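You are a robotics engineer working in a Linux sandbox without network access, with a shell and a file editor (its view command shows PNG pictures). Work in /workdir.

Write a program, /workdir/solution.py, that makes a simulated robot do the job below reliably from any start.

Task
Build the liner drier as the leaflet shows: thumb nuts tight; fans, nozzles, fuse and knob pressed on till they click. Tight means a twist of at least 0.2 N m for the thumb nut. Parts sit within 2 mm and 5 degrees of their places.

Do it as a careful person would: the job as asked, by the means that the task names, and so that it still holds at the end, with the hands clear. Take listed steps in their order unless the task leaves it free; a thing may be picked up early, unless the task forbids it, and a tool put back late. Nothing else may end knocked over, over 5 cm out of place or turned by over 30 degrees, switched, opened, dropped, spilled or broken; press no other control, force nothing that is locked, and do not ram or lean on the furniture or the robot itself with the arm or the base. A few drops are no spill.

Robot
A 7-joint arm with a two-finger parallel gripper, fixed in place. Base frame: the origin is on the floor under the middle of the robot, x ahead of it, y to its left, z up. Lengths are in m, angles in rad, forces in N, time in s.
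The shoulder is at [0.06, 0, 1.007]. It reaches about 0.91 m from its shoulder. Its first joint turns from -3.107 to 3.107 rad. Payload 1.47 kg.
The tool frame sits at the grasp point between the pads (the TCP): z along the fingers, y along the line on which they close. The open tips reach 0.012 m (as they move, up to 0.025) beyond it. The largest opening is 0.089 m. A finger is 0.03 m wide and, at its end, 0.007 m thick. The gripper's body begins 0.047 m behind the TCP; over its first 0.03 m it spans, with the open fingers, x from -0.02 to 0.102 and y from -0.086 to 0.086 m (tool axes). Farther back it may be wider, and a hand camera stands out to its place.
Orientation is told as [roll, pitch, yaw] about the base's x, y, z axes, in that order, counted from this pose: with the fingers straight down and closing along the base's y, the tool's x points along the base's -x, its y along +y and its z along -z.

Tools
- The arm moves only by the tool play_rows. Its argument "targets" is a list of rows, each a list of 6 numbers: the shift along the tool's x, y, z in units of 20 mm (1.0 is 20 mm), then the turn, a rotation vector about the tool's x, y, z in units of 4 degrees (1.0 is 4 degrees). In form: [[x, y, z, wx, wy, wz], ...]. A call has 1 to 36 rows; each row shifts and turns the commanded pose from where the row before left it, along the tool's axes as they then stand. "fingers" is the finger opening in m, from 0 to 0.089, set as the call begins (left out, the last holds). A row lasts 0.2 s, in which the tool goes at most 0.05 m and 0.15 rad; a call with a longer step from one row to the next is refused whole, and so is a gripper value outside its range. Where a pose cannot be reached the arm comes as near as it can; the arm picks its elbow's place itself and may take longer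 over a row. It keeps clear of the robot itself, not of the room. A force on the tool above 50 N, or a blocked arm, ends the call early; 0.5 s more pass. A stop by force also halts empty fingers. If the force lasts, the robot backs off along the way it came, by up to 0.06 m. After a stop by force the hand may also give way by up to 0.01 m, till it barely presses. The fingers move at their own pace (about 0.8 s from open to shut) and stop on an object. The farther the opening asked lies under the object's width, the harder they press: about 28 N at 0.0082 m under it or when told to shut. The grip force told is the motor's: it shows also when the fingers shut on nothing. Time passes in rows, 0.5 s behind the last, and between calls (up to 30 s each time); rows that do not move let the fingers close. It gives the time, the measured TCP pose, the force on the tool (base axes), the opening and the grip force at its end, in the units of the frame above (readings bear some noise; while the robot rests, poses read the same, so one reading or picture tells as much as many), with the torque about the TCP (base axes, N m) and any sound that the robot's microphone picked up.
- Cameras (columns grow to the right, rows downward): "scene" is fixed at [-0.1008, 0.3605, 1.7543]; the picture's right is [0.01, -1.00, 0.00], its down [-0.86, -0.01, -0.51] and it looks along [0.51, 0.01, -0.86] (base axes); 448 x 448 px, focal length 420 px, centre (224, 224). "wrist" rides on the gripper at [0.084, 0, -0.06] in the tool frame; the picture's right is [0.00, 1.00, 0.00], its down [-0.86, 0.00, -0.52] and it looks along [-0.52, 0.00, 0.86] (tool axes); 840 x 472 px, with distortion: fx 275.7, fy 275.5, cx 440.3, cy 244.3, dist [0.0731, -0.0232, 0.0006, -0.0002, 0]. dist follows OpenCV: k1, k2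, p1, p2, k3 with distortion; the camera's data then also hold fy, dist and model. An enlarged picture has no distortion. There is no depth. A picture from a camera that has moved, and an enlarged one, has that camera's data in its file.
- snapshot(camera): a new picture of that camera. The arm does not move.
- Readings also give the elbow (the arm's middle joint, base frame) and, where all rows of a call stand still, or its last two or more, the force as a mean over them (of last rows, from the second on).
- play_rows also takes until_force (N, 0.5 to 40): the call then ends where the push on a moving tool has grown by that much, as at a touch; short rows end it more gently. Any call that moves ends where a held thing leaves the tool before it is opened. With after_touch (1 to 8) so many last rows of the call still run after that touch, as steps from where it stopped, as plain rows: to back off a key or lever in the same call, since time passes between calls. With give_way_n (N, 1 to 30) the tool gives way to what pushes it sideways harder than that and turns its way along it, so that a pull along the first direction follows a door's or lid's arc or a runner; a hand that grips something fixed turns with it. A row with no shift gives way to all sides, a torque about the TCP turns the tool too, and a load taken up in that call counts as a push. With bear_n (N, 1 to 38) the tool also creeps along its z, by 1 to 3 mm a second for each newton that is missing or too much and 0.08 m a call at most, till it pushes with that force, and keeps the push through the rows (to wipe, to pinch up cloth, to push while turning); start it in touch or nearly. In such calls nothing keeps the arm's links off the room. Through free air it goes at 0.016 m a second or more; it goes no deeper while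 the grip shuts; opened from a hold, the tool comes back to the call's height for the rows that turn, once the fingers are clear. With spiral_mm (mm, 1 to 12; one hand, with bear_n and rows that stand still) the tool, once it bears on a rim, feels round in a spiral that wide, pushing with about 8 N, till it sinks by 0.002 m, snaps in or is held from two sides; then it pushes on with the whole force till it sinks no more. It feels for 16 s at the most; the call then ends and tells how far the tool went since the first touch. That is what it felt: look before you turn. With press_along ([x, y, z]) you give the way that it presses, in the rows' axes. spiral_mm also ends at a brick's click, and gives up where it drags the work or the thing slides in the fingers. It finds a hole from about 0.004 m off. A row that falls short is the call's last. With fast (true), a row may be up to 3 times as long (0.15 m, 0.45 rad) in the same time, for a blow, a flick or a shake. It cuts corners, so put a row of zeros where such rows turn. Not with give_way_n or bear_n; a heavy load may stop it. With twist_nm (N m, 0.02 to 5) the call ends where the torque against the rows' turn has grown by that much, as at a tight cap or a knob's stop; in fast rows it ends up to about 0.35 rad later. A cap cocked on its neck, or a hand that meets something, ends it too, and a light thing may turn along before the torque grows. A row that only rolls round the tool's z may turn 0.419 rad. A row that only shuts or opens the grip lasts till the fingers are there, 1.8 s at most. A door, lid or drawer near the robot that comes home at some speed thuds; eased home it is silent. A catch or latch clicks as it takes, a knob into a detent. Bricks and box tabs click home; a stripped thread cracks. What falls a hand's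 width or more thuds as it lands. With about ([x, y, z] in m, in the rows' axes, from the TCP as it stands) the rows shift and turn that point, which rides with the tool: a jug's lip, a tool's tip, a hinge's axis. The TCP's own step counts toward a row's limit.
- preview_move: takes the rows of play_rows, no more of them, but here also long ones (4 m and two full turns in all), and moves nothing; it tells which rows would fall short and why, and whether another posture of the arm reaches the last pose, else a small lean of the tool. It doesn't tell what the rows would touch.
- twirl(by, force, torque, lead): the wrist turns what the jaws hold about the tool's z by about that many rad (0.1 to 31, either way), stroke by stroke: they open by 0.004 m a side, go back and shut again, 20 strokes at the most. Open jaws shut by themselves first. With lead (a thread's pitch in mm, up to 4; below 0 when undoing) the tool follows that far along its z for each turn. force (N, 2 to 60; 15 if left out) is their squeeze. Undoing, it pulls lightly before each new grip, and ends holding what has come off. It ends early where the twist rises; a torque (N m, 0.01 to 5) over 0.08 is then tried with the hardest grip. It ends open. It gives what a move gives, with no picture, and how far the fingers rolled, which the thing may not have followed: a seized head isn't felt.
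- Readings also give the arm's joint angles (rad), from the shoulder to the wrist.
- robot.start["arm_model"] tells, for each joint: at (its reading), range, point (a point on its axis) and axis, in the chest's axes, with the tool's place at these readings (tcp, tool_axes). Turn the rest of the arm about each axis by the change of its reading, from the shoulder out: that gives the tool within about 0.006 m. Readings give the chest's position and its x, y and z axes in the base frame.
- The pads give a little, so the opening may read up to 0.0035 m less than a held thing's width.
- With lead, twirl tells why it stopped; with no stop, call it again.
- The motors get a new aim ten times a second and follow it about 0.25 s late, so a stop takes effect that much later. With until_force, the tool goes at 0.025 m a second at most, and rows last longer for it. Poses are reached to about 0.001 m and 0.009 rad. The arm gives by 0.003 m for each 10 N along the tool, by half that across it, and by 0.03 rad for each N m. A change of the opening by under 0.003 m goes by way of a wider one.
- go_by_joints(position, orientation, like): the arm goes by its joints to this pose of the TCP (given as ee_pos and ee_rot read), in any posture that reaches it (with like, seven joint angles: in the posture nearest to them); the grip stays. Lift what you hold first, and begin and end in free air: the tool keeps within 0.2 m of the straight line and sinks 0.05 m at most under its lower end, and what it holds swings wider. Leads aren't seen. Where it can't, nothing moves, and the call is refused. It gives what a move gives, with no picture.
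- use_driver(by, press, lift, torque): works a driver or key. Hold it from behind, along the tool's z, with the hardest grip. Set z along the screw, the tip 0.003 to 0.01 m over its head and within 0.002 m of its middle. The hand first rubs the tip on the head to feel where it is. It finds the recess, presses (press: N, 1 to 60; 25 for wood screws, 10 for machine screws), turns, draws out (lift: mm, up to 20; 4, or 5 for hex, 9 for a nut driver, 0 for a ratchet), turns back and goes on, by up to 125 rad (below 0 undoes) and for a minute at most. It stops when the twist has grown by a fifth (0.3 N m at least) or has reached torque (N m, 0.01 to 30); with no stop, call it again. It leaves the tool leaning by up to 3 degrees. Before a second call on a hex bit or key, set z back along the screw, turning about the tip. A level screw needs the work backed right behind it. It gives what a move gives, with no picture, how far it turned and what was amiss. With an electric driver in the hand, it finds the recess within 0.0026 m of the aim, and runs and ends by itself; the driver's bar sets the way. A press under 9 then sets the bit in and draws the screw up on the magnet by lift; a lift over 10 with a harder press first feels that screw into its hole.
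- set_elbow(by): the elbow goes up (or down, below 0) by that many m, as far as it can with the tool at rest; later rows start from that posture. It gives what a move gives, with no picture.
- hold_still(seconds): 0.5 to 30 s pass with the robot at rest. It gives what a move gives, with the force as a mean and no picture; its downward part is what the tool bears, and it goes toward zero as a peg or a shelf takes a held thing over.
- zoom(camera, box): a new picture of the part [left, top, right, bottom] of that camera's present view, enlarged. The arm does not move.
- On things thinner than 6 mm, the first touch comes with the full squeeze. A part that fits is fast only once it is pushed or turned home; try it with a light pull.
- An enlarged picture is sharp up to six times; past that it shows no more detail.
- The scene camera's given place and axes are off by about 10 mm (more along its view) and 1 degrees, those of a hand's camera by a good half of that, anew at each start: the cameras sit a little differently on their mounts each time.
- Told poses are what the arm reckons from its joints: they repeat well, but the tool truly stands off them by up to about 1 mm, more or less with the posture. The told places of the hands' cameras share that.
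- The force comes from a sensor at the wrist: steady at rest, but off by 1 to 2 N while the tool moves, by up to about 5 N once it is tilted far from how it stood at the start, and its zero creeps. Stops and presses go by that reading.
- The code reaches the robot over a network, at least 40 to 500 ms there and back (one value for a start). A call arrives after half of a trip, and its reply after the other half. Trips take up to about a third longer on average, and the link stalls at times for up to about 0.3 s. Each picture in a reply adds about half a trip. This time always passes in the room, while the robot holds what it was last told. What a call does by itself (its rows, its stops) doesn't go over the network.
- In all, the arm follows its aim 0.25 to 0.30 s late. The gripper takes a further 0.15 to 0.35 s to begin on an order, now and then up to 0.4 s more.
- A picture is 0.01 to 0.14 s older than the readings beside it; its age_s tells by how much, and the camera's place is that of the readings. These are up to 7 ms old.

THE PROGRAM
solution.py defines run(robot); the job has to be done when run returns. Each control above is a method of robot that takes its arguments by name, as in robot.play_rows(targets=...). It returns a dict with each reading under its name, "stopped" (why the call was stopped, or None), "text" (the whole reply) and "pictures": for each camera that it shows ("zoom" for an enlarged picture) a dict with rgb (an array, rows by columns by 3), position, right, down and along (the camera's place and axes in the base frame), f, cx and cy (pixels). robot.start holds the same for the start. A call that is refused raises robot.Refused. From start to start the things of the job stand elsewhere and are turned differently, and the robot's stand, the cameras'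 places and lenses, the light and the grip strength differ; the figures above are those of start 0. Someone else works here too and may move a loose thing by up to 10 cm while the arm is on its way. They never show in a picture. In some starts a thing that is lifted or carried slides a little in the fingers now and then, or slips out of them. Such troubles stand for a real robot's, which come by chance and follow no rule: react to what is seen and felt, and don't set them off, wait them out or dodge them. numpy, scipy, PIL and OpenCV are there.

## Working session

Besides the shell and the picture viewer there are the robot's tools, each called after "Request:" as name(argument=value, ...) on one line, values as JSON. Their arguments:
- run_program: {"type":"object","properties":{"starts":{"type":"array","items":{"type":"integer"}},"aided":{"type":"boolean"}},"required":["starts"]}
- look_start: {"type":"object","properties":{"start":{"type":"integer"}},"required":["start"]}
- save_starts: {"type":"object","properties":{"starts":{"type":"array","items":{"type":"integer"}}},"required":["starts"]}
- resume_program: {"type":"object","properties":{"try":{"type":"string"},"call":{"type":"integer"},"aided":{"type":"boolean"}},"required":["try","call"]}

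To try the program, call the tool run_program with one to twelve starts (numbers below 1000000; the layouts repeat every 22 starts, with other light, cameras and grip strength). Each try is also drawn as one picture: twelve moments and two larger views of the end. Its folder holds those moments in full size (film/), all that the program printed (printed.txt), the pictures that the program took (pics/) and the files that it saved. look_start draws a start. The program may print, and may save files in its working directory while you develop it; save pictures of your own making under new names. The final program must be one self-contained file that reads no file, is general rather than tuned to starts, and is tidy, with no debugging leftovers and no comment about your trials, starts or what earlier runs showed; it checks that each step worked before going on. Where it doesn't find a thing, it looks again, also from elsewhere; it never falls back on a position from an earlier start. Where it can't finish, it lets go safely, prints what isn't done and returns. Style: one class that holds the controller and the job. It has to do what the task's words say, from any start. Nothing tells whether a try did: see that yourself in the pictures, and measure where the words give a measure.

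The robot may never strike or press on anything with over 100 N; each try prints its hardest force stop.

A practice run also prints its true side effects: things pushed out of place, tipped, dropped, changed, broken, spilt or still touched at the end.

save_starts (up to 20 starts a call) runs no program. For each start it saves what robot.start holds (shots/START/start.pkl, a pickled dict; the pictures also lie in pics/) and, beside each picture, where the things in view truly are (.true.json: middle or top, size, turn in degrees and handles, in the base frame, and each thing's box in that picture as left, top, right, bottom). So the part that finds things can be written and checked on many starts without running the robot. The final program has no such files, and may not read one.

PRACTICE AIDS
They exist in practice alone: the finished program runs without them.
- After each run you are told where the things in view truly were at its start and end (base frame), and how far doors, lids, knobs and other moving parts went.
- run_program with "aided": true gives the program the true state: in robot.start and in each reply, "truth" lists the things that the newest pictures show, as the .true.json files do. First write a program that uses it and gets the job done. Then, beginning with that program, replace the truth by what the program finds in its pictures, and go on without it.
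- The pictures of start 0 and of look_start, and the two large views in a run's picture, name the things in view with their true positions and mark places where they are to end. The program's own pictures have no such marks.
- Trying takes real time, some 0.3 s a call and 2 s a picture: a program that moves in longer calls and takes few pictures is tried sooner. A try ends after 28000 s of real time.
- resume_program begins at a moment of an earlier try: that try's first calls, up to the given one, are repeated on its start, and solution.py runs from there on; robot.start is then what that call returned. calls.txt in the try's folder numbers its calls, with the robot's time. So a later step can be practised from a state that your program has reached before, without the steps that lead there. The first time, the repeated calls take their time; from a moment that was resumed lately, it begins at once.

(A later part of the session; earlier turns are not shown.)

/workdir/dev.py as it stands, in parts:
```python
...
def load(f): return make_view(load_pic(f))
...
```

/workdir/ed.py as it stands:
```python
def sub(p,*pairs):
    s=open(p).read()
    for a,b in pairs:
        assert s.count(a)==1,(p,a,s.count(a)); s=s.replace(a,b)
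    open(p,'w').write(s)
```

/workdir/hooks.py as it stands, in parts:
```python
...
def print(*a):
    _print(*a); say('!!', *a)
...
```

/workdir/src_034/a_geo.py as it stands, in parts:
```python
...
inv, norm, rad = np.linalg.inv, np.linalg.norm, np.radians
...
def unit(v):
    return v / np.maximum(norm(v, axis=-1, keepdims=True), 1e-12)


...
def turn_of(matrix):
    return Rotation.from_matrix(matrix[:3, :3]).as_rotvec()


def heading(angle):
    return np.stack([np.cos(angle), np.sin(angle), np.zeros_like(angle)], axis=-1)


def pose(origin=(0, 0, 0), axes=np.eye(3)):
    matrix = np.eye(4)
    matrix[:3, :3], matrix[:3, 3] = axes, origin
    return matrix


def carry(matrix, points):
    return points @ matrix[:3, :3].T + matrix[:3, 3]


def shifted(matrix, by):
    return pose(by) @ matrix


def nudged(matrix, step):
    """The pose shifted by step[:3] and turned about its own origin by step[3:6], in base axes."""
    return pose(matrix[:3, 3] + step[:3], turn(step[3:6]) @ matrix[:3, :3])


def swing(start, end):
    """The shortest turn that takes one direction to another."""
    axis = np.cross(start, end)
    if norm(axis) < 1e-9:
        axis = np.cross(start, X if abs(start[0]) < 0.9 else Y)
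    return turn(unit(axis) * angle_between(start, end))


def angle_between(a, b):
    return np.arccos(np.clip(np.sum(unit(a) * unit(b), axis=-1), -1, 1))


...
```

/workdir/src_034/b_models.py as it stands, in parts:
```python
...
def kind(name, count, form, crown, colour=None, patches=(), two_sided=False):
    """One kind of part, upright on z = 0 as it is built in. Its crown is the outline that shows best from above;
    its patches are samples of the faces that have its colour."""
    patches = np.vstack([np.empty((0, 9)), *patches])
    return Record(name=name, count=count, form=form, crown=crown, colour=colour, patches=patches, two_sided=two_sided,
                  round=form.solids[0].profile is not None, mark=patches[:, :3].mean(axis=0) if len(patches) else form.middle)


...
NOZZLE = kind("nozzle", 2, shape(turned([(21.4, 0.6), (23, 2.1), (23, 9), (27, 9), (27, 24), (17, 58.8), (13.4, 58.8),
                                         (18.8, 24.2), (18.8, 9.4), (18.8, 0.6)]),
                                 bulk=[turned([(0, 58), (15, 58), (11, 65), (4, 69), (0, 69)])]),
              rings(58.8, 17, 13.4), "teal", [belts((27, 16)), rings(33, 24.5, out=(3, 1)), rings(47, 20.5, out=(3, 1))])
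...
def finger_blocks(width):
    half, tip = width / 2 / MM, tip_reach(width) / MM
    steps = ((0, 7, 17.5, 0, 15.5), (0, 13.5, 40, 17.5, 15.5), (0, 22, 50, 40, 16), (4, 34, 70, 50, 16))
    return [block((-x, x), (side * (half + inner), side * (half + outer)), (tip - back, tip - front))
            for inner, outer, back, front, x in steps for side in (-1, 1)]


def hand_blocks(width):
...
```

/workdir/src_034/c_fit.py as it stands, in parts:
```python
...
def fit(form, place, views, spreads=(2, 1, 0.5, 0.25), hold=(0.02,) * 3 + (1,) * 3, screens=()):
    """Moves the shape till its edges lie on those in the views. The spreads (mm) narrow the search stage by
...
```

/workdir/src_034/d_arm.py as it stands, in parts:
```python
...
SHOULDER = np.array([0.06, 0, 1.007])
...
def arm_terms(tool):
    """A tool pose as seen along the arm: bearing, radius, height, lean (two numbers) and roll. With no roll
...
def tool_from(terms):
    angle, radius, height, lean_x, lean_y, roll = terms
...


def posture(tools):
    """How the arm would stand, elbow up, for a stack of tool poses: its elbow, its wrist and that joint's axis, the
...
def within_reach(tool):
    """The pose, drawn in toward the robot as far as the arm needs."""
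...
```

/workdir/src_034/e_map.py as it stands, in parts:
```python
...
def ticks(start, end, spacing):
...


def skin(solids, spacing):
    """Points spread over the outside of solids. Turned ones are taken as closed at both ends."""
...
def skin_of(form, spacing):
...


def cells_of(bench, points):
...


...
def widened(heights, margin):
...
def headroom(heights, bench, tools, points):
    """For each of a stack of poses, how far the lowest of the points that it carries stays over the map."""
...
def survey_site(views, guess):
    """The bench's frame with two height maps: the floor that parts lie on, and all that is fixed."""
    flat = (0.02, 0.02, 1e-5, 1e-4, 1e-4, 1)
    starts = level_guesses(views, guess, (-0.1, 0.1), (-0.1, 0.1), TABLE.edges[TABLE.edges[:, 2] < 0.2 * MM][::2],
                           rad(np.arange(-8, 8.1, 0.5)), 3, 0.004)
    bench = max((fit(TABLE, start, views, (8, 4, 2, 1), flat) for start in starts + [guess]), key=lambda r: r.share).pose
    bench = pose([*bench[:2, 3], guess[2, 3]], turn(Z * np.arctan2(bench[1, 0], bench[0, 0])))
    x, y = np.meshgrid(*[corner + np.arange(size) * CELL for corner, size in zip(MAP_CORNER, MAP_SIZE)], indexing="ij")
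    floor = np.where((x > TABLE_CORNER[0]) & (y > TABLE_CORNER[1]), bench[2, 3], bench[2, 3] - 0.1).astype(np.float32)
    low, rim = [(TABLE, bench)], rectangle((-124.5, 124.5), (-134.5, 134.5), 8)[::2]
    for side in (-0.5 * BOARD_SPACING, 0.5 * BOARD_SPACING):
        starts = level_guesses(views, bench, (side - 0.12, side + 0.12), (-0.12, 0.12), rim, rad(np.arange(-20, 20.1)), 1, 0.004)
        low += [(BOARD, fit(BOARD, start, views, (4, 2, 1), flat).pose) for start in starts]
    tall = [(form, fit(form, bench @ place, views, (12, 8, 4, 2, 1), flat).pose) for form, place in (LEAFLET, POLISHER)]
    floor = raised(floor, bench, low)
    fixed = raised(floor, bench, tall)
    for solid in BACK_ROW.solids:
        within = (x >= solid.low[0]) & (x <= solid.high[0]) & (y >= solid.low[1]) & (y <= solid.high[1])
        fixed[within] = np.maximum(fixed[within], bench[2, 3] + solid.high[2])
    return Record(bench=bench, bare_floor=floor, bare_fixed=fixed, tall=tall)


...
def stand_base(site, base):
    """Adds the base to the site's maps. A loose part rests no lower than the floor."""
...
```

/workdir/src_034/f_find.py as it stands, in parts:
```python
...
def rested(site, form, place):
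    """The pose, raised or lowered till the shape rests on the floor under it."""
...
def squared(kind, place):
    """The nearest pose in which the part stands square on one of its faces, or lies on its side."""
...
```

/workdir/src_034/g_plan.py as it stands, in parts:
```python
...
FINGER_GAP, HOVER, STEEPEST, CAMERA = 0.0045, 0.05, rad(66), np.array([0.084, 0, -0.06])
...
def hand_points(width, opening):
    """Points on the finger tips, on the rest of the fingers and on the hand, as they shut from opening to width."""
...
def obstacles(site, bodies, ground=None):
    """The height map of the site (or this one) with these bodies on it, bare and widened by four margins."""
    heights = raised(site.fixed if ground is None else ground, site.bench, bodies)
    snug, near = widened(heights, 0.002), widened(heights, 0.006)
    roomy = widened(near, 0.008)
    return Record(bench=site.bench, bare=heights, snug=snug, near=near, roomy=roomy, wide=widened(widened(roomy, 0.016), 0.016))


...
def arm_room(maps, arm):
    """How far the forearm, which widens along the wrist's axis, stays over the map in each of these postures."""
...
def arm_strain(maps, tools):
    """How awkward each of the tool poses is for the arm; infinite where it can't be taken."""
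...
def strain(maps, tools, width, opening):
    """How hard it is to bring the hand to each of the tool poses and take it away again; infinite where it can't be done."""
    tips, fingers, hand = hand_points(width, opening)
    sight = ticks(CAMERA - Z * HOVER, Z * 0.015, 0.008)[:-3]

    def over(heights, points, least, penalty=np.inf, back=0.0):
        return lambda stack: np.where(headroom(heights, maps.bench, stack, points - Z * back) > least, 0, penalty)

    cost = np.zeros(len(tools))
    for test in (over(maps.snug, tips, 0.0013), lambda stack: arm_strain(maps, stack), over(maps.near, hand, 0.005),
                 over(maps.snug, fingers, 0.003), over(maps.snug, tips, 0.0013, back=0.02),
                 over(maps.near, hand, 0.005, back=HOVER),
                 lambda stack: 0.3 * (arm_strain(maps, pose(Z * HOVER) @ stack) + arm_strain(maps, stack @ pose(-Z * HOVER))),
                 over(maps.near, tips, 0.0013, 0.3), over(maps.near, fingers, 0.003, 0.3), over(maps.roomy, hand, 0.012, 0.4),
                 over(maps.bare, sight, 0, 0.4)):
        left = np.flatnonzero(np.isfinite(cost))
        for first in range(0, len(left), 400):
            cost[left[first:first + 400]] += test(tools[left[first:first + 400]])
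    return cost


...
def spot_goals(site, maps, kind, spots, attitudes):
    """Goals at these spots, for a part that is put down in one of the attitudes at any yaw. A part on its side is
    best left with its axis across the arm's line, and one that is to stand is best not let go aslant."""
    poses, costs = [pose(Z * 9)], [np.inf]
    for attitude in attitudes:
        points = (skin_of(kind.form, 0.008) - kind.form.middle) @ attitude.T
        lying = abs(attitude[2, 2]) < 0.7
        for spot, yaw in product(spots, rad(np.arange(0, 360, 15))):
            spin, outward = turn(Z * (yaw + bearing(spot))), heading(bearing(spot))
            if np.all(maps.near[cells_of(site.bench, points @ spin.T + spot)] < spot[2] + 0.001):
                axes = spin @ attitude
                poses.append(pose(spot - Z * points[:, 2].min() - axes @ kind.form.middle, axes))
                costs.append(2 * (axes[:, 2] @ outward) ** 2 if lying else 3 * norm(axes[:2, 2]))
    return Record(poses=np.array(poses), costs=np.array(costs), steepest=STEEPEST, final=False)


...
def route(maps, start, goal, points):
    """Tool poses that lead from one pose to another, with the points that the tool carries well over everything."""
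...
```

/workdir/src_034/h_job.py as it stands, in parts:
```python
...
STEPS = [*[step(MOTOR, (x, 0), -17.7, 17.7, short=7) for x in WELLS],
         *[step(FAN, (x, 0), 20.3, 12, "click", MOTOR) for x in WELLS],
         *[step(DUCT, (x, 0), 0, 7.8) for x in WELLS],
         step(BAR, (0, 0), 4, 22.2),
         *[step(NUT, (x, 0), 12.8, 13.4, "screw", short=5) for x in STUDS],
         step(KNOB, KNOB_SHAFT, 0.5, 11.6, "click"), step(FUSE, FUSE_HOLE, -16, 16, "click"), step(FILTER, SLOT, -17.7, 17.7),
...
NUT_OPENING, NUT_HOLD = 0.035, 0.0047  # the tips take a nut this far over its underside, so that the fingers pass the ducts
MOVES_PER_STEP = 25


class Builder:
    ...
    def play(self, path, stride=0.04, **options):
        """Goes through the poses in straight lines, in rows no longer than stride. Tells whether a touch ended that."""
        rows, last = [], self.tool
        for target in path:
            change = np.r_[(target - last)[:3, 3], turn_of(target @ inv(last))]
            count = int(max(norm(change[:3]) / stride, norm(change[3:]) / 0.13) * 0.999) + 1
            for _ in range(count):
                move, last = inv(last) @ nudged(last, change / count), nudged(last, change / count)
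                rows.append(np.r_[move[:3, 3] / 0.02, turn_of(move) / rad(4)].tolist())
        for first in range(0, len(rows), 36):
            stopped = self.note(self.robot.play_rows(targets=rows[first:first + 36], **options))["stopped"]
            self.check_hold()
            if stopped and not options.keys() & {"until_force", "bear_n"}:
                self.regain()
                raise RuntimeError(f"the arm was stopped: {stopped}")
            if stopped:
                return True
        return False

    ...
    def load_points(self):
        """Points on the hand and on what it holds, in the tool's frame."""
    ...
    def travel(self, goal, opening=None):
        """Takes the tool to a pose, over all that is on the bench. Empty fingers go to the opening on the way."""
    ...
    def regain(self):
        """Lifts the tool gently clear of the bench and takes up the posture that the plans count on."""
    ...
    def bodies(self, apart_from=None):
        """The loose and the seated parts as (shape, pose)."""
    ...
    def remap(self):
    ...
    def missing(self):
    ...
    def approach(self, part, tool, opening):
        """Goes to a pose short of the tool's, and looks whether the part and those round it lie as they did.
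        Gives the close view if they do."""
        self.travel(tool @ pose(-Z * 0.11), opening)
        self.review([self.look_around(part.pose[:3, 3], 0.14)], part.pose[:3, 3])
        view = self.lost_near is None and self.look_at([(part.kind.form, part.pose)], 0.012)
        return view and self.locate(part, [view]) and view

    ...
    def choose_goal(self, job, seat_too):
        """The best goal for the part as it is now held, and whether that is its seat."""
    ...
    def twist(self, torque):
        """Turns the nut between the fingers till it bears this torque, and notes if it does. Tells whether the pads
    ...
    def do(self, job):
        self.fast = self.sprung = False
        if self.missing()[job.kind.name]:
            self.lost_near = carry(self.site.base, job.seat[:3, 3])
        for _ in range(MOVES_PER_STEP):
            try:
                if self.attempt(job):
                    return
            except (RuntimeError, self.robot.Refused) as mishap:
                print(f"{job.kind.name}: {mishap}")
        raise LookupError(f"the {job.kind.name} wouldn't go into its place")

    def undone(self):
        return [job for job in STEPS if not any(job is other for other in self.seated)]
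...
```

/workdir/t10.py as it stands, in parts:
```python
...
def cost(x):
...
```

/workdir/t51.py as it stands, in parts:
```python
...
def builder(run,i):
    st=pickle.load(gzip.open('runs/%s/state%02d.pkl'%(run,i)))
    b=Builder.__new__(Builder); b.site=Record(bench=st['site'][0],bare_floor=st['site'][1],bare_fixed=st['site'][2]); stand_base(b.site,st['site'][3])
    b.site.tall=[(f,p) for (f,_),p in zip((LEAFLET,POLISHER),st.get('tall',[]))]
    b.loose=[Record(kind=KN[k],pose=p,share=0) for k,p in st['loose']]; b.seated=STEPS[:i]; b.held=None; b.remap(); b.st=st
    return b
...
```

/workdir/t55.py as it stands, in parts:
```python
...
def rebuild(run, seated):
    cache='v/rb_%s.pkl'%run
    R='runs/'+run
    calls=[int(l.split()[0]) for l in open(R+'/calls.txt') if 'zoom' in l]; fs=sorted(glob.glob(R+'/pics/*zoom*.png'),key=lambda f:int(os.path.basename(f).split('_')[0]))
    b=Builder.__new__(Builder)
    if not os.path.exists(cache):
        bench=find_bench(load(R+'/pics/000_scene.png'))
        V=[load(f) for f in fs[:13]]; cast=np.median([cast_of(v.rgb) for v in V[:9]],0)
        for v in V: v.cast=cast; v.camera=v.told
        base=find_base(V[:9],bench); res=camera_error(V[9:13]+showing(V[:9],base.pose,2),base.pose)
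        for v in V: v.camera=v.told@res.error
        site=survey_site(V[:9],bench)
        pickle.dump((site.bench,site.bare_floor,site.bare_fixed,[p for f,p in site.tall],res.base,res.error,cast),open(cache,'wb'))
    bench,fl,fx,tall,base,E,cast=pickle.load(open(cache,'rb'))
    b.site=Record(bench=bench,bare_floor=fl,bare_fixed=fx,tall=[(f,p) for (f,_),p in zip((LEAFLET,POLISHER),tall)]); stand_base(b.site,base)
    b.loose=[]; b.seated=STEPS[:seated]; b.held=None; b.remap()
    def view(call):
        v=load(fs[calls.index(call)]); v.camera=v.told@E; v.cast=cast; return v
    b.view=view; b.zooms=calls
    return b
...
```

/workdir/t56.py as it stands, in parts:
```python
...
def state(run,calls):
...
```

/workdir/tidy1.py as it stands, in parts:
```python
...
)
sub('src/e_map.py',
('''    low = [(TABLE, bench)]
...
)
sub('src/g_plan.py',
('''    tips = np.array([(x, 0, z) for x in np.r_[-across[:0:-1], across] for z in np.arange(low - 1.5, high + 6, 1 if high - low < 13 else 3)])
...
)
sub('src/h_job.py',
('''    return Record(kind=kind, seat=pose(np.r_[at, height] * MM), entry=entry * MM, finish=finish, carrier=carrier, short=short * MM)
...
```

```bash
cd /workdir && cat > t57.py <<'EOF'
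from t56 import *
def final_state(run,call,guess):
    b=rebuild(run,15); v=b.view(call)
    best=None
    tool=v.told@inv(pickle.load(gzip.open('runs/026_start44/state15.pkl'))['mount'])
    for yaw in range(-60,61,15):
        ax=unit(heading(rad(yaw-15))*0.961-Z*0.275)
        R=swing(Z,ax); P=pose(tool[:3,3]+np.array([0.017,-0.005,-0.010])-R@NOZZLE.form.middle,R)
        s=fit(NOZZLE.form,P,[v],(6,3,1.5,.8,.4),(0.01,)*3+(.3,)*3,[])
        if best is None or s.share>best.share: best=s
    P=rested(b.site,NOZZLE.form,squared(NOZZLE,best.pose)); b.loose=[Record(kind=NOZZLE,pose=P)]; b.remap(); b.tool=tool@pose(-Z*.05)
    print('share',best.share,carry(P,NOZZLE.form.middle),P[:3,2],'tool',tool[:3,3])
    return b
if __name__=='__main__':
  for run,call in (('034_start66',489),('034_start62',523)):
    b=final_state(run,call,None); p=b.loose[0]
    plan=b.plan(STEPS[15]); T=plan.start@plan.grip
    print('cost',plan.cost,'final',plan.final,'loose',plan.loose,'lean',np.degrees(angle_between(T[:3,2],-Z)),T[:3,3],T[:3,2],arm_terms(T))
    for back in (0,.05,.11):
        A=T@pose(-Z*back); tips,fingers,hand=hand_points(plan.width,plan.opening)
        print(back,'hand',headroom(b.maps.bare,b.maps.bench,A[None],hand),'arm',arm_room(b.maps,posture(A[None])),arm_strain(b.maps,A[None]),A[:3,3])
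    path=route(b.maps,b.tool,within_reach(A),b.load_points())
    for q in path: 
        a=posture(q[None]); print(q[:3,3].round(3),np.degrees(arm_terms(q)[3:]).round(),'room',headroom(b.maps.bare,b.maps.bench,q[None],hand).round(3),arm_room(b.maps,a).round(3),'twist %.2f bend %.2f roll %.2f'%(a.twist[0],a.bend[0],a.roll[0]),a.wrist[0].round(3),a.elbow[0].round(3))
EOF
time python3 t57.py
```

```text
share 0.8331400386147179 [0.2206 0.487  0.771 ] [ 0.9124 -0.3026 -0.2756] tool [0.2022 0.4928 0.8105]
cost 5.12220022521241 final False loose False lean 41.000000000004604 [0.2195 0.4874 0.7889] [-0.6227  0.2065 -0.7547] [ 1.2545  0.5128  0.7889  0.7156 -0.0028 -1.5748]
0 hand [0.0055] arm [0.1508] [0.2095] [0.2195 0.4874 0.7889]
0.05 hand [0.0156] arm [0.1475] [0.1788] [0.2506 0.4771 0.8266]
0.11 hand [-0.0725] arm [0.1218] [0.152] [0.288  0.4647 0.8719]
[0.199 0.493 0.861] [-4. -1. 87.] room [0.107] [0.284] twist 0.10 bend 0.83 roll 1.43 [0.167 0.42  1.107] [0.091 0.122 1.277]
[0.199 0.493 0.861] [-4. -1. 87.] room [0.107] [0.284] twist 0.10 bend 0.83 roll 1.43 [0.167 0.42  1.107] [0.091 0.122 1.277]
[0.201 0.492 0.861] [-3. -1. 82.] room [0.105] [0.284] twist 0.07 bend 0.83 roll 1.37 [0.172 0.419 1.107] [0.093 0.122 1.277]
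[0.204 0.492 0.861] [-1. -0. 77.] room [0.105] [0.284] twist 0.03 bend 0.84 roll 1.31 [0.178 0.418 1.107] [0.094 0.122 1.276]
[0.207 0.491 0.861] [-0. -0. 72.] room [0.107] [0.285] twist 0.00 bend 0.84 roll 1.25 [0.184 0.417 1.108] [0.096 0.122 1.276]
[0.209 0.491 0.862] [ 1. -0. 67.] room [0.105] [0.284] twist 0.03 bend 0.85 roll 1.19 [0.19  0.417 1.109] [0.098 0.122 1.276]
[0.212 0.49  0.862] [ 2.  0. 62.] room [0.106] [0.282] twist 0.06 bend 0.86 roll 1.14 [0.196 0.416 1.109] [0.1   0.122 1.276]
[0.215 0.489 0.862] [ 4.  0. 57.] room [0.107] [0.281] twist 0.09 bend 0.87 roll 1.08 [0.202 0.415 1.11 ] [0.102 0.122 1.275]
[0.217 0.489 0.863] [ 5.  0. 52.] room [0.108] [0.28] twist 0.12 bend 0.87 roll 1.02 [0.208 0.414 1.11 ] [0.104 0.122 1.275]
[0.22  0.488 0.863] [ 6.  1. 47.] room [0.11] [0.278] twist 0.14 bend 0.88 roll 0.95 [0.214 0.413 1.111] [0.106 0.123 1.274]
[0.223 0.487 0.864] [ 8.  1. 42.] room [0.11] [0.257] twist 0.17 bend 0.89 roll 0.89 [0.22  0.413 1.111] [0.108 0.123 1.274]
[0.225 0.486 0.864] [ 9.  1. 37.] room [0.112] [0.252] twist 0.20 bend 0.91 roll 0.83 [0.227 0.412 1.111] [0.11  0.123 1.273]
[0.228 0.486 0.864] [10.  1. 32.] room [0.113] [0.25] twist 0.23 bend 0.92 roll 0.77 [0.233 0.411 1.112] [0.112 0.123 1.273]
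[0.231 0.485 0.865] [12.  1. 27.] room [0.114] [0.25] twist 0.25 bend 0.93 roll 0.71 [0.239 0.41  1.112] [0.114 0.124 1.272]
[0.233 0.484 0.865] [13.  2. 22.] room [0.116] [0.251] twist 0.28 bend 0.94 roll 0.64 [0.246 0.409 1.112] [0.116 0.124 1.272]
[0.236 0.483 0.865] [14.  2. 17.] room [0.118] [0.252] twist 0.30 bend 0.95 roll 0.58 [0.252 0.408 1.112] [0.119 0.125 1.271]
[0.239 0.483 0.865] [16.  2. 12.] room [0.12] [0.253] twist 0.33 bend 0.97 roll 0.51 [0.259 0.407 1.112] [0.121 0.125 1.27 ]
[0.241 0.482 0.866] [17.  2.  7.] room [0.122] [0.255] twist 0.35 bend 0.98 roll 0.45 [0.265 0.406 1.112] [0.124 0.126 1.269]
[0.244 0.481 0.866] [18.  2.  2.] room [0.125] [0.256] twist 0.37 bend 1.00 roll 0.38 [0.272 0.404 1.112] [0.126 0.126 1.268]
[0.246 0.48  0.867] [20.  3. -3.] room [0.128] [0.226] twist 0.39 bend 1.02 roll 0.31 [0.279 0.403 1.112] [0.129 0.127 1.268]
[0.249 0.479 0.868] [21.  3. -8.] room [0.131] [0.225] twist 0.42 bend 1.03 roll 0.24 [0.286 0.402 1.111] [0.131 0.127 1.267]
[0.252 0.478 0.869] [ 22.   3. -13.] room [0.134] [0.224] twist 0.44 bend 1.05 roll 0.18 [0.292 0.4   1.112] [0.134 0.127 1.266]
[0.254 0.477 0.87 ] [ 24.   3. -18.] room [0.139] [0.223] twist 0.46 bend 1.07 roll 0.10 [0.299 0.398 1.112] [0.136 0.127 1.265]
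[0.257 0.477 0.87 ] [ 25.   3. -23.] room [0.136] [0.221] twist 0.48 bend 1.08 roll 0.04 [0.306 0.397 1.111] [0.139 0.128 1.264]
[0.26  0.476 0.877] [ 26.   3. -27.] room [0.137] [0.225] twist 0.49 bend 1.12 roll -0.04 [0.313 0.395 1.117] [0.141 0.127 1.264]
[0.262 0.475 0.879] [ 27.   4. -32.] room [0.118] [0.225] twist 0.51 bend 1.14 roll -0.12 [0.32  0.393 1.118] [0.144 0.127 1.263]
[0.265 0.474 0.902] [ 29.   4. -37.] room [0.124] [0.243] twist 0.52 bend 1.20 roll -0.21 [0.328 0.39  1.138] [0.143 0.12  1.266]
[0.267 0.473 0.939] [ 30.   4. -42.] room [0.154] [0.262] twist 0.52 bend 1.30 roll -0.33 [0.337 0.385 1.172] [0.14  0.112 1.271]
[0.27  0.472 0.965] [ 31.   4. -47.] room [0.177] [0.283] twist 0.53 bend 1.37 roll -0.43 [0.345 0.382 1.196] [0.14  0.107 1.273]
[0.273 0.471 0.978] [ 33.   4. -52.] room [0.186] [0.292] twist 0.54 bend 1.41 roll -0.52 [0.352 0.379 1.206] [0.142 0.106 1.273]
[0.275 0.47  0.984] [ 34.   5. -57.] room [0.181] [0.294] twist 0.56 bend 1.44 roll -0.61 [0.359 0.376 1.209] [0.144 0.106 1.272]
[0.278 0.469 0.987] [ 35.   5. -62.] room [0.09] [0.294] twist 0.57 bend 1.46 roll -0.69 [0.366 0.373 1.211] [0.147 0.106 1.271]
[0.28  0.468 0.991] [ 37.   5. -67.] room [0.068] [0.294] twist 0.59 bend 1.48 roll -0.77 [0.373 0.371 1.211] [0.149 0.106 1.27 ]
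[0.283 0.467 0.993] [ 38.   5. -72.] room [0.063] [0.293] twist 0.61 bend 1.50 roll -0.85 [0.379 0.368 1.211] [0.152 0.106 1.269]
[0.285 0.466 0.995] [ 39.   5. -77.] room [0.06] [0.291] twist 0.63 bend 1.52 roll -0.93 [0.386 0.365 1.211] [0.155 0.107 1.268]
[0.288 0.465 0.995] [ 41.   6. -82.] room [0.051] [0.285] twist 0.64 bend 1.53 roll -1.01 [0.392 0.362 1.208] [0.158 0.107 1.267]
[0.288 0.465 0.995] [ 41.   6. -82.] room [0.051] [0.285] twist 0.64 bend 1.53 roll -1.01 [0.392 0.362 1.208] [0.158 0.107 1.267]
[0.288 0.465 0.872] [ 41.   6. -82.] room [-0.072] [0.122] twist 0.68 bend 1.30 roll -0.84 [0.388 0.372 1.091] [0.179 0.135 1.244]
share 0.8379507727002206 [0.2061 0.4642 0.771 ] [ 0.9165 -0.29   -0.2756] tool [0.1887 0.4695 0.8126]
cost 4.3888717697224315 final False loose False lean 40.999999999989235 [0.2023 0.4654 0.7897] [-0.6255  0.198  -0.7547] [ 1.2741  0.4867  0.7897  0.7156 -0.007  -1.5806]
0 hand [0.0063] arm [0.1159] [0.2154] [0.2023 0.4654 0.7897]
0.05 hand [0.0154] arm [0.0479] [0.1809] [0.2336 0.4555 0.8274]
0.11 hand [-0.081] arm [0.079] [0.1512] [0.2711 0.4436 0.8727]
[0.185 0.469 0.863] [-3. -2. 87.] room [0.106] [0.286] twist 0.09 bend 0.78 roll 1.43 [0.155 0.39  1.107] [0.084 0.097 1.287]
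[0.185 0.469 0.863] [-3. -2. 87.] room [0.106] [0.286] twist 0.09 bend 0.78 roll 1.43 [0.155 0.39  1.107] [0.084 0.097 1.287]
[0.188 0.468 0.863] [-2. -2. 82.] room [0.107] [0.288] twist 0.05 bend 0.78 roll 1.37 [0.161 0.389 1.107] [0.085 0.097 1.287]
[0.191 0.468 0.863] [-1. -1. 77.] room [0.108] [0.285] twist 0.02 bend 0.79 roll 1.32 [0.166 0.389 1.108] [0.087 0.097 1.287]
[0.193 0.467 0.863] [ 0. -1. 72.] room [0.107] [0.285] twist 0.01 bend 0.79 roll 1.26 [0.172 0.388 1.109] [0.088 0.098 1.287]
[0.196 0.467 0.864] [ 2. -1. 67.] room [0.107] [0.284] twist 0.04 bend 0.80 roll 1.21 [0.177 0.388 1.109] [0.09  0.098 1.287]
[0.198 0.466 0.864] [ 3. -1. 62.] room [0.109] [0.282] twist 0.07 bend 0.81 roll 1.15 [0.183 0.388 1.11 ] [0.091 0.098 1.286]
[0.201 0.465 0.864] [ 4. -1. 57.] room [0.11] [0.244] twist 0.10 bend 0.82 roll 1.09 [0.189 0.387 1.11 ] [0.093 0.099 1.286]
[0.203 0.465 0.865] [ 6. -0. 52.] room [0.11] [0.242] twist 0.13 bend 0.83 roll 1.03 [0.195 0.387 1.111] [0.095 0.099 1.286]
[0.206 0.464 0.865] [ 7. -0. 47.] room [0.111] [0.241] twist 0.16 bend 0.84 roll 0.97 [0.201 0.386 1.111] [0.096 0.1   1.285]
[0.208 0.464 0.865] [ 8.  0. 42.] room [0.112] [0.24] twist 0.19 bend 0.85 roll 0.91 [0.206 0.386 1.112] [0.098 0.1   1.285]
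[0.211 0.463 0.866] [10.  0. 37.] room [0.114] [0.238] twist 0.22 bend 0.86 roll 0.85 [0.213 0.386 1.112] [0.1   0.101 1.284]
[0.213 0.462 0.866] [11.  1. 32.] room [0.115] [0.237] twist 0.25 bend 0.88 roll 0.79 [0.219 0.385 1.112] [0.102 0.102 1.284]
[0.216 0.462 0.866] [12.  1. 27.] room [0.116] [0.236] twist 0.27 bend 0.89 roll 0.73 [0.225 0.384 1.113] [0.104 0.102 1.283]
[0.219 0.461 0.866] [13.  1. 22.] room [0.118] [0.234] twist 0.30 bend 0.90 roll 0.67 [0.231 0.384 1.113] [0.106 0.103 1.282]
[0.221 0.46  0.867] [15.  1. 17.] room [0.12] [0.233] twist 0.32 bend 0.92 roll 0.60 [0.237 0.383 1.113] [0.108 0.104 1.282]
[0.224 0.46  0.867] [16.  1. 12.] room [0.122] [0.231] twist 0.34 bend 0.93 roll 0.54 [0.244 0.382 1.113] [0.11  0.105 1.281]
[0.226 0.459 0.867] [17.  2.  7.] room [0.124] [0.23] twist 0.37 bend 0.95 roll 0.47 [0.25  0.382 1.113] [0.113 0.106 1.28 ]
[0.229 0.458 0.87 ] [19.  2.  2.] room [0.128] [0.23] twist 0.39 bend 0.97 roll 0.40 [0.257 0.381 1.115] [0.115 0.106 1.28 ]
[0.231 0.457 0.886] [20.  2. -3.] room [0.147] [0.244] twist 0.40 bend 1.02 roll 0.32 [0.264 0.379 1.13 ] [0.114 0.1   1.282]
[0.234 0.457 0.896] [21.  2. -8.] room [0.159] [0.251] twist 0.41 bend 1.06 roll 0.24 [0.272 0.377 1.139] [0.115 0.098 1.283]
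[0.236 0.456 0.911] [ 22.   3. -13.] room [0.177] [0.264] twist 0.43 bend 1.11 roll 0.16 [0.279 0.375 1.153] [0.115 0.094 1.284]
[0.239 0.455 0.921] [ 24.   3. -18.] room [0.186] [0.271] twist 0.44 bend 1.15 roll 0.08 [0.286 0.373 1.161] [0.116 0.092 1.284]
[0.241 0.454 0.922] [ 25.   3. -23.] room [0.188] [0.27] twist 0.46 bend 1.17 roll 0.01 [0.293 0.372 1.161] [0.118 0.093 1.284]
[0.244 0.453 0.922] [ 26.   3. -28.] room [0.183] [0.267] twist 0.48 bend 1.19 roll -0.06 [0.3   0.371 1.16 ] [0.121 0.094 1.283]
[0.246 0.453 0.922] [ 28.   3. -32.] room [0.177] [0.251] twist 0.50 bend 1.20 roll -0.14 [0.306 0.369 1.159] [0.124 0.096 1.282]
[0.249 0.452 0.922] [ 29.   4. -37.] room [0.155] [0.249] twist 0.51 bend 1.22 roll -0.21 [0.313 0.367 1.157] [0.127 0.097 1.281]
[0.251 0.451 0.922] [ 30.   4. -42.] room [0.132] [0.246] twist 0.53 bend 1.23 roll -0.28 [0.32  0.366 1.156] [0.13  0.098 1.279]
[0.254 0.45  0.924] [ 32.   4. -47.] room [0.109] [0.183] twist 0.55 bend 1.25 roll -0.36 [0.327 0.364 1.156] [0.132 0.098 1.279]
[0.256 0.449 0.959] [ 33.   4. -52.] room [0.131] [0.197] twist 0.55 bend 1.35 roll -0.47 [0.335 0.36  1.188] [0.13  0.091 1.282]
[0.259 0.448 0.98 ] [ 34.   5. -57.] room [0.139] [0.2] twist 0.56 bend 1.41 roll -0.57 [0.343 0.356 1.206] [0.13  0.088 1.283]
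[0.261 0.447 0.987] [ 35.   5. -62.] room [0.144] [0.2] twist 0.57 bend 1.44 roll -0.66 [0.35  0.354 1.211] [0.132 0.088 1.282]
[0.264 0.446 0.99 ] [ 37.   5. -67.] room [0.146] [0.199] twist 0.59 bend 1.46 roll -0.74 [0.356 0.351 1.212] [0.135 0.088 1.281]
[0.266 0.446 0.993] [ 38.   5. -72.] room [0.078] [0.198] twist 0.61 bend 1.48 roll -0.82 [0.363 0.349 1.212] [0.137 0.089 1.28 ]
[0.269 0.445 0.995] [ 39.   5. -77.] room [0.052] [0.197] twist 0.62 bend 1.50 roll -0.90 [0.37  0.347 1.212] [0.14  0.09  1.279]
[0.271 0.444 0.995] [ 41.   6. -82.] room [0.041] [0.195] twist 0.64 bend 1.52 roll -0.98 [0.376 0.344 1.209] [0.143 0.091 1.278]
[0.271 0.444 0.995] [ 41.   6. -82.] room [0.041] [0.195] twist 0.64 bend 1.52 roll -0.98 [0.376 0.344 1.209] [0.143 0.091 1.278]
[0.271 0.444 0.873] [ 41.   6. -82.] room [-0.081] [0.079] twist 0.68 bend 1.28 roll -0.81 [0.371 0.354 1.093] [0.166 0.121 1.257]
real	0m1.877s
user	0m2.455s
sys	0m0.080s
```

```bash
cd /workdir && cp -r src src_034_check && diff -r src_034 src_034_check && rm -r src_034_check; cat t52.py; cat build.sh; cat opts.py
```

```text
# offline recovery test: random landing places round and on the base
from t51 import *
RUNS=['028_start55','028_start58','028_start59','028_start54','028_start60','028_start45','028_start47','028_start49','026_start48','026_start50','026_start53','026_start56']
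def case(seed):
    if seed<0:
        b=builder('031_start60',9); part=[p for p in b.loose if p.kind is KNOB][0]; part.pose=pickle.load(open('v/knob31.pkl','rb'))
        if seed==-2: part.pose=shifted(part.pose,-.04*b.site.base[:3,1])
        b.remap(); return b,STEPS[9],part,'031_start60',9
    rng=np.random.default_rng(seed)
    run=RUNS[rng.integers(len(RUNS))]; i=int(rng.integers(16)); b=builder(run,i); job=STEPS[i]; kind=job.kind
    parts=[p for p in b.loose if p.kind is kind]
    if not parts: return None
    part=parts[0]; others=parts[1:]
    maps=obstacles(b.site,b.bodies(part)); pts=skin_of(kind.form,.003)
    for _ in range(2000):
        at=np.r_[rng.uniform(-.21,.21),rng.uniform(-.145,.145),0]
        A=Rotation.random(random_state=rng).as_matrix()
        P=squared(kind,pose(carry(b.site.base,at),A))
        if kind in (NUT,FAN,BAR,FILTER) and rng.random()<.8 and not (abs(P[2,1 if kind is FILTER else 2])>.9): continue
        cloud=carry(P,pts); under=maps.bare[cells_of(b.site.bench,cloud)]
        if under.max()-under.min()>.002 or under.min()<.735 or under.max()>.79: continue
        part.pose=shifted(P,Z*(under.max()-cloud[:,2].min())); break
    else: return None
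    b.loose=[p for p in b.loose if not any(p is q for q in others)]
    for q in others: b.loose.append(Record(kind=Record(**vars(q.kind)),pose=q.pose))
    b.remap(); return b,job,part,run,i
def where(b,part):
    L=inv(b.site.base)@part.pose
    return '%s up%s'%((carry(L,part.kind.form.middle)*1000).round().astype(int).tolist(),L[:3,2].round(1).tolist())
def trial(seed):
    c=case(seed)
    if not c: return
    b,job,part,run,i=c; t=time.time(); w=where(b,part); out='LOOP'
    for n in range(5):
        if b.plan(job): out='ok'; break
        s=best_shove(b.site,obstacles(b.site,b.bodies(part)),part.kind,part.pose)
        if not s: out='STUCK'; break
        part.pose=best_shove.last.end; b.remap()
    print(seed,out,n,run[4:],i,job.kind.name,w,where(b,part) if n else '','%.0fs'%(time.time()-t),flush=True)
_sh=shoves
def shoves(*a):
    global ALL; ALL=list(_sh(*a)); return ALL
_bs=best_shove
def best_shove(*a):
    r=_bs(*a)
    if r:
        d=(r.end-r.start)[:3,3]
        best_shove.last=r.shove if hasattr(r,'shove') else min((s for s in ALL if s.way is r.way or np.allclose(s.way,r.way)),key=lambda s:min(abs(norm(d[:2])-s.length-k) for k in (.006,.014))+.1*norm((s.contact-r.start[:3,3])[:2]))
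    return r
import t51,dev; dev.shoves=shoves; 
if __name__=='__main__':
    for seed in (eval(sys.argv[1])): trial(seed)
#!/bin/bash
# ./build.sh [dev]
cd /workdir; cat src/*.py > solution.py; [ "$1" = dev ] && cat hooks.py >> solution.py; python3 -m py_compile solution.py && wc -l solution.py
RESUME='/workdir/runs/028_start60/state09.pkl';STOP=13
FAKE={9:('dropat',(161,-8,70)),10:('dropat',(156,5,70)),12:('dropat',(0,108,60))}
```

```bash
cd /workdir && python3 - <<'EOF'
from ed import sub
sub('src/g_plan.py',
('''    return Record(bench=site.bench, bare=heights, snug=snug, near=near, roomy=roomy, wide=widened(widened(roomy, 0.016), 0.016))
''','''    wide = widened(widened(roomy, 0.016), 0.016)
    return Record(bench=site.bench, barred=site.barred, bare=heights, snug=snug, near=near, roomy=roomy, wide=wide)
'''),
('''    cost = np.zeros(len(tools))
    for test in (''','''    cost = np.zeros(len(tools))
    for barred in maps.barred:
        cost[(norm((tools - barred)[:, :3, 3], axis=1) < 0.12) & (norm((tools - barred)[:, :3, :3], axis=(1, 2)) < 0.5)] = np.inf
    for test in ('''),
('''    best left with its axis across the arm's line, and one that is to stand is best not let go aslant."""''',
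'''    best left with its axis across the arm's line and with room for the hand beyond its top, and one that is to stand
    is best not let go aslant."""'''),
('''                costs.append(2 * (axes[:, 2] @ outward) ** 2 if lying else 3 * norm(axes[:2, 2]))
''','''                beyond = maps.wide[cells_of(site.bench, spot + np.outer(ticks(0.06, 0.22, 0.02), axes[:, 2]))].max() - spot[2]
                costs.append(2 * (axes[:, 2] @ outward) ** 2 + 8 * max(beyond, 0) if lying else 3 * norm(axes[:2, 2]))
'''))
sub('src/e_map.py',
('''    """The bench's frame with two height maps: the floor that parts lie on, and all that is fixed."""''',
'''    """The bench's frame with two height maps (the floor that parts lie on, and all that is fixed) and a list for the
    tool poses that prove to be barred though the maps don't show it."""'''),
('''bare_fixed=fixed, tall=tall)''','''bare_fixed=fixed, tall=tall, barred=[])'''))
sub('src/h_job.py',
('''MOVES_PER_STEP = 25
''','''MOVES_PER_STEP, STOPS_PER_STEP = 25, 3
'''),
('''            if stopped and not options.keys() & {"until_force", "bear_n"}:
                self.regain()
''','''            if stopped and not options.keys() & {"until_force", "bear_n"}:
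                if self.site:
                    self.site.barred.append(path[-1])
                self.regain()
'''),
('''        self.travel(tool @ pose(-Z * 0.11), opening)
''','''        self.travel(shifted(tool @ pose(-Z * HOVER), Z * 0.06), opening)
'''),
('''        self.fast = self.sprung = False
        if self.missing()[job.kind.name]:
''','''        self.fast = self.sprung = False
        self.site.barred.clear()
        if self.missing()[job.kind.name]:
'''),
('''                print(f"{job.kind.name}: {mishap}")
''','''                print(f"{job.kind.name}: {mishap}")
            if len(self.site.barred) >= STOPS_PER_STEP:
                raise LookupError(f"something keeps the arm from fitting the {job.kind.name}")
'''))
sub('hooks.py',("bare_fixed=st['site'][2]); stand_base(b.site","bare_fixed=st['site'][2], barred=[]); stand_base(b.site"))
sub('t51.py',("bare_fixed=st['site'][2]); stand_base","bare_fixed=st['site'][2],barred=[]); stand_base"))
sub('t55.py',("bare_fixed=fx,","bare_fixed=fx,barred=[],"))
EOF
grep -n "class Record" -B1 -A6 src/a_geo.py; grep -n "Record =" src/*.py
cat > t58.py <<'EOF'
# offline: follow the chain of re-layings from random places until the seat plan exists
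from t51 import *
RUNS=['026_start44','028_start55','028_start58','028_start59','028_start54','028_start60','028_start45','028_start47','028_start49','026_start48','026_start50','026_start53','026_start56','026_start57','026_start41']
def chain(b,job,part):
    out=[]
    for n in range(6):
        plan=b.plan(job)
        if not plan: return out+['NOPLAN']
        T=plan.start@plan.grip
        b.held=Record(kind=part.kind,grip=plan.grip,width=plan.width,known=True,tries=0); b.tool=T; b.maps=plan.maps
        goal,final=b.choose_goal(job,True); b.held=None
        if final: return out+['ok']
        P=rested(b.site,part.kind.form,squared(part.kind,goal)); part.pose=P; b.remap()
        out.append('l%d:%s'%(np.degrees(angle_between(T[:3,2],-Z)),'up' if P[2,2]>.9 else 'dn' if P[2,2]<-.9 else 'side'))
    return out+['LOOP']
def case(seed):
    rng=np.random.default_rng(seed)
    run=RUNS[rng.integers(len(RUNS))]; i=int(rng.choice([15,15,15,14,13,12,11,10,9,8,5,3,1])); b=builder(run,i); job=STEPS[i]; kind=job.kind
    parts=[p for p in b.loose if p.kind is kind]
    if not parts: return None
    part=parts[0]; others=parts[1:]
    maps=obstacles(b.site,b.bodies(part)); pts=skin_of(kind.form,.003)
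    for _ in range(2000):
        at=carry(b.site.bench,np.r_[rng.uniform(-.44,.55),rng.uniform(-.18,.15),0])
        if norm((at-SHOULDER)[:2])>.8: continue
        A=Rotation.random(random_state=rng).as_matrix()
        P=squared(kind,pose(at,A))
        if P[2,2]>.9: continue
        cloud=carry(P,pts); under=maps.near[cells_of(b.site.bench,cloud)]
        if under.max()-under.min()>.002 or under.min()<.735 or under.max()>.76: continue
        part.pose=shifted(P,Z*(under.max()-cloud[:,2].min())); break
    else: return None
    b.loose=[p for p in b.loose if not any(p is q for q in others)]
    for q in others: b.loose.append(Record(kind=Record(**vars(q.kind)),pose=q.pose))
    b.remap(); return b,job,part,run,i
if __name__=='__main__':
    for seed in eval(sys.argv[1]):
        c=case(seed)
        if not c: continue
        b,job,part,run,i=c; t=time.time(); r=norm((part.pose[:3,3]-SHOULDER)[:2]); up=part.pose[2,2]
        print(seed,run[4:],i,job.kind.name,'r%.2f z%.1f'%(r,up),*chain(b,job,part),'%.0fs'%(time.time()-t),flush=True)
EOF
cat > t59.py <<'EOF'
from t57 import *
import t58
for run,call,calls in (('034_start66',489,(479,480,482)),('034_start62',523,(513,514,516))):
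    b=final_state(run,call,None); print(t58.chain(b,STEPS[15],b.loose[0]))
    b,V=state(run,calls); print(t58.chain(b,STEPS[15],b.loose[0]))
b=t58.builder('026_start44',15); print(t58.chain(b,STEPS[15],[p for p in b.loose if p.kind is t58.NOZZLE][0]))
EOF
time python3 t59.py
```

```text
share 0.8331400386147179 [0.2206 0.487  0.771 ] [ 0.9124 -0.3026 -0.2756] tool [0.2022 0.4928 0.8105]
['l41:up', 'ok']
['l4:side', 'l65:up', 'ok']
share 0.8379507727002206 [0.2061 0.4642 0.771 ] [ 0.9165 -0.29   -0.2756] tool [0.1887 0.4695 0.8126]
['l40:up', 'ok']
['l4:side', 'l40:up', 'ok']
['l38:side', 'l42:up', 'ok']
real	0m15.822s
user	0m17.835s
sys	0m0.224s
```

```bash
cd /workdir && (timeout 500 python3 t58.py "range(0,70)" > v/c1.txt 2>&1 & timeout 500 python3 t58.py "range(100,170)" > v/c2.txt 2>&1; wait); cat v/c1.txt v/c2.txt | awk '{print}' | grep -c . ; cat v/c1.txt v/c2.txt | grep -v "z-\?[01].[0-9] \(l[0-9]*:up \)\?ok"
```

```text
140
2 start56 14 nozzle r0.47 z-1.0 l40:side l65:up ok 3s
3 start56 15 nozzle r0.59 z-1.0 l39:side l42:up ok 4s
8 start50 13 heater barrel r0.72 z-1.0 l29:side l55:up ok 4s
11 start58 15 nozzle r0.45 z-0.3 l3:side l42:up ok 3s
14 start58 5 duct r0.59 z-1.0 l60:side l44:up ok 6s
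17 start53 5 duct r0.55 z-1.0 l29:side l45:up ok 6s
19 start49 12 heater barrel r0.63 z0.0 l9:side l55:up ok 4s
20 start57 14 nozzle r0.36 z-0.3 l3:side l40:up ok 3s
21 start54 5 duct r0.74 z0.0 l22:side l50:up ok 7s
23 start44 8 thumb nut r0.63 z0.0 l19:side l19:up ok 6s
25 start47 15 nozzle r0.36 z-1.0 l40:side l42:up ok 3s
26 start56 11 filter r0.53 z0.0 l0:side l54:up ok 7s
28 start48 3 fan r0.71 z0.0 l9:side l29:up ok 5s
31 start49 3 fan r0.57 z-1.0 l29:side l31:up ok 5s
32 start57 15 nozzle r0.74 z-0.3 l19:side l65:up ok 3s
34 start44 15 nozzle r0.46 z-0.3 l3:side l65:up ok 3s
36 start60 15 nozzle r0.69 z-1.0 l40:side l42:up ok 4s
38 start59 11 filter r0.44 z-0.0 l0:side l54:up ok 6s
40 start49 8 thumb nut r0.65 z-1.0 l50:side l19:up ok 6s
45 start57 10 fuse r0.64 z0.0 l10:side l59:up ok 3s
51 start60 1 motor r0.63 z-1.0 l39:side l29:up ok 9s
54 start54 15 nozzle r0.43 z-0.3 l5:side l42:up ok 3s
60 start58 13 heater barrel r0.75 z0.0 l14:side l55:up ok 4s
62 start45 10 fuse r0.60 z-1.0 l0:dn l60:side l60:up ok 7s
63 start45 10 fuse r0.60 z0.0 l0:side l39:up ok 2s
64 start47 1 motor r0.79 z-1.0 l29:side l34:up ok 6s
67 start53 12 heater barrel r0.56 z-0.0 l0:side l55:up ok 4s
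69 start44 10 fuse r0.37 z-0.0 l0:side l59:up ok 2s
101 start54 1 motor r0.69 z0.0 l9:side l54:up ok 5s
102 start45 15 nozzle r0.62 z-0.3 l3:side l40:up ok 3s
103 start49 13 heater barrel r0.66 z-1.0 l29:side l44:up ok 4s
109 start49 10 fuse r0.70 z-1.0 l0:dn l60:side l60:up ok 8s
110 start49 1 motor r0.47 z-0.0 l0:side l54:up ok 4s
112 start58 15 nozzle r0.38 z-1.0 l40:side l40:up ok 4s
113 start54 15 nozzle r0.41 z-1.0 l40:side l42:up ok 3s
116 start59 15 nozzle r0.65 z-0.3 l3:side l40:up ok 3s
118 start60 1 motor r0.76 z-1.0 l40:side l29:up ok 10s
124 start57 5 duct r0.73 z-1.0 l30:side l45:up ok 5s
126 start54 15 nozzle r0.64 z-1.0 l40:side l42:up ok 4s
129 start49 13 heater barrel r0.68 z0.0 l9:side l55:up ok 4s
132 start56 15 nozzle r0.73 z-0.3 l10:side l65:up ok 3s
135 start47 10 fuse r0.61 z-1.0 l60:side l60:up ok 4s
140 start48 9 knob r0.43 z-1.0 l30:side l14:up ok 6s
142 start44 15 nozzle r0.64 z-0.3 l4:side l42:up ok 3s
143 start57 12 heater barrel r0.28 z-0.0 l9:side l55:up ok 5s
144 start54 5 duct r0.72 z-1.0 l29:side l39:up ok 6s
146 start57 5 duct r0.64 z-1.0 l29:side l45:up ok 6s
149 start54 15 nozzle r0.64 z-0.3 l4:side l42:up ok 3s
152 start50 15 nozzle r0.31 z-0.3 l10:side l42:up ok 3s
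153 start50 1 motor r0.60 z-0.0 l0:side l54:up ok 4s
157 start44 14 nozzle r0.73 z-0.3 l10:side l42:up ok 3s
158 start45 1 motor r0.59 z-0.0 l0:side l54:up ok 4s
160 start44 10 fuse r0.64 z-1.0 l20:side l25:up ok 4s
164 start49 15 nozzle r0.69 z-0.3 l4:side l40:up ok 2s
167 start53 15 nozzle r0.48 z-0.3 l3:side l40:up ok 3s
168 start60 14 nozzle r0.43 z-0.3 l3:side l40:up ok 3s
```

```bash
cd /workdir && cat > t60.py <<'EOF'
# offline: sweep every move of the chains against the bare map
from t58 import *
def dense(path,last):
    out=[]
    for target in path:
        change=np.r_[(target-last)[:3,3],turn_of(target@inv(last))]; n=int(max(norm(change[:3])/.004,norm(change[3:])/.02))+1
        for _ in range(n): last=nudged(last,change/n); out.append(last)
    return np.array(out)
def sweep(b,tag,path,opening,maps,log,held=True):
    T=dense(path,b.tool); b.tool=path[-1]
    h=headroom(maps.bare,maps.bench,T,skin(hand_blocks(opening),.008)).min()
    f=headroom(maps.bare,maps.bench,T,skin(finger_blocks(opening),.004)).min()
    arm=posture(T); a=arm_room(maps,arm).min()
    if h<.003 or f<.0005 or a<-.005 or arm.spare.min()<.002 or np.abs(arm.roll).max()>2.9: log.append('%s h%.0f f%.0f a%.0f sp%.0f roll%.1f'%(tag,h*1e3,f*1e3,a*1e3,arm.spare.min()*1e3,np.abs(arm.roll).max()))
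def go(b,tag,goal,opening,log,maps=None):
    sweep(b,tag,route(b.maps,b.tool,within_reach(goal),b.load_points()),opening,maps or b.maps,log)
def chain2(b,job,part):
    log=[]; b.tool=tool_from([.6,.42,1.08,0,0,0])
    for n in range(6):
        plan=b.plan(job)
        if not plan: return log+['NOPLAN']
        part=plan.part; T=plan.start@plan.grip
        go(b,'approach',shifted(T@pose(-Z*HOVER),Z*.06),plan.opening,log)
        sweep(b,'hover',[T@pose(-Z*HOVER)],plan.opening,plan.maps,log); sweep(b,'grasp',[T],plan.opening,plan.maps,log)
        b.held=Record(kind=part.kind,grip=plan.grip,width=plan.width,known=True,tries=0); b.maps=plan.maps
        sweep(b,'lift',[shifted(T,Z*HOVER)],plan.width,b.maps,log)
        goal,final=b.choose_goal(job,True); op=plan.width+2*FINGER_GAP
        go(b,'carry',shifted(goal,Z*.04)@plan.grip,plan.width,log)
        sweep(b,'down',[goal@plan.grip],plan.width,b.maps,log); b.held=None
        sweep(b,'back',[b.tool@pose(-Z*HOVER)],op,b.maps,log)
        if final: return log
        part.pose=rested(b.site,part.kind.form,squared(part.kind,goal)); b.remap()
    return log+['LOOP']
if __name__=='__main__':
  for seed in eval(sys.argv[1]):
    c=case(seed)
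    if not c: continue
    b,job,part,run,i=c
    print(seed,run[4:],i,job.kind.name,'|',*chain2(b,job,part),flush=True)
EOF
(timeout 560 python3 t60.py "range(0,90)" > v/c1.txt 2>&1 & timeout 560 python3 t60.py "range(100,190)" > v/c2.txt 2>&1; wait); cat v/c1.txt v/c2.txt | grep -c . ; cat v/c1.txt v/c2.txt | grep -v "|$"
```

```text
180
```

```bash
cd /workdir && printf "RESUME=None;STOP=99\nFAKE={}\n" > opts.py && ./build.sh && awk 'length>130' solution.py | wc -l && python3 unused.py && cp -r src src_035
```

```text
1932 solution.py
0
unused global run
unused func run
unused func __init__
```

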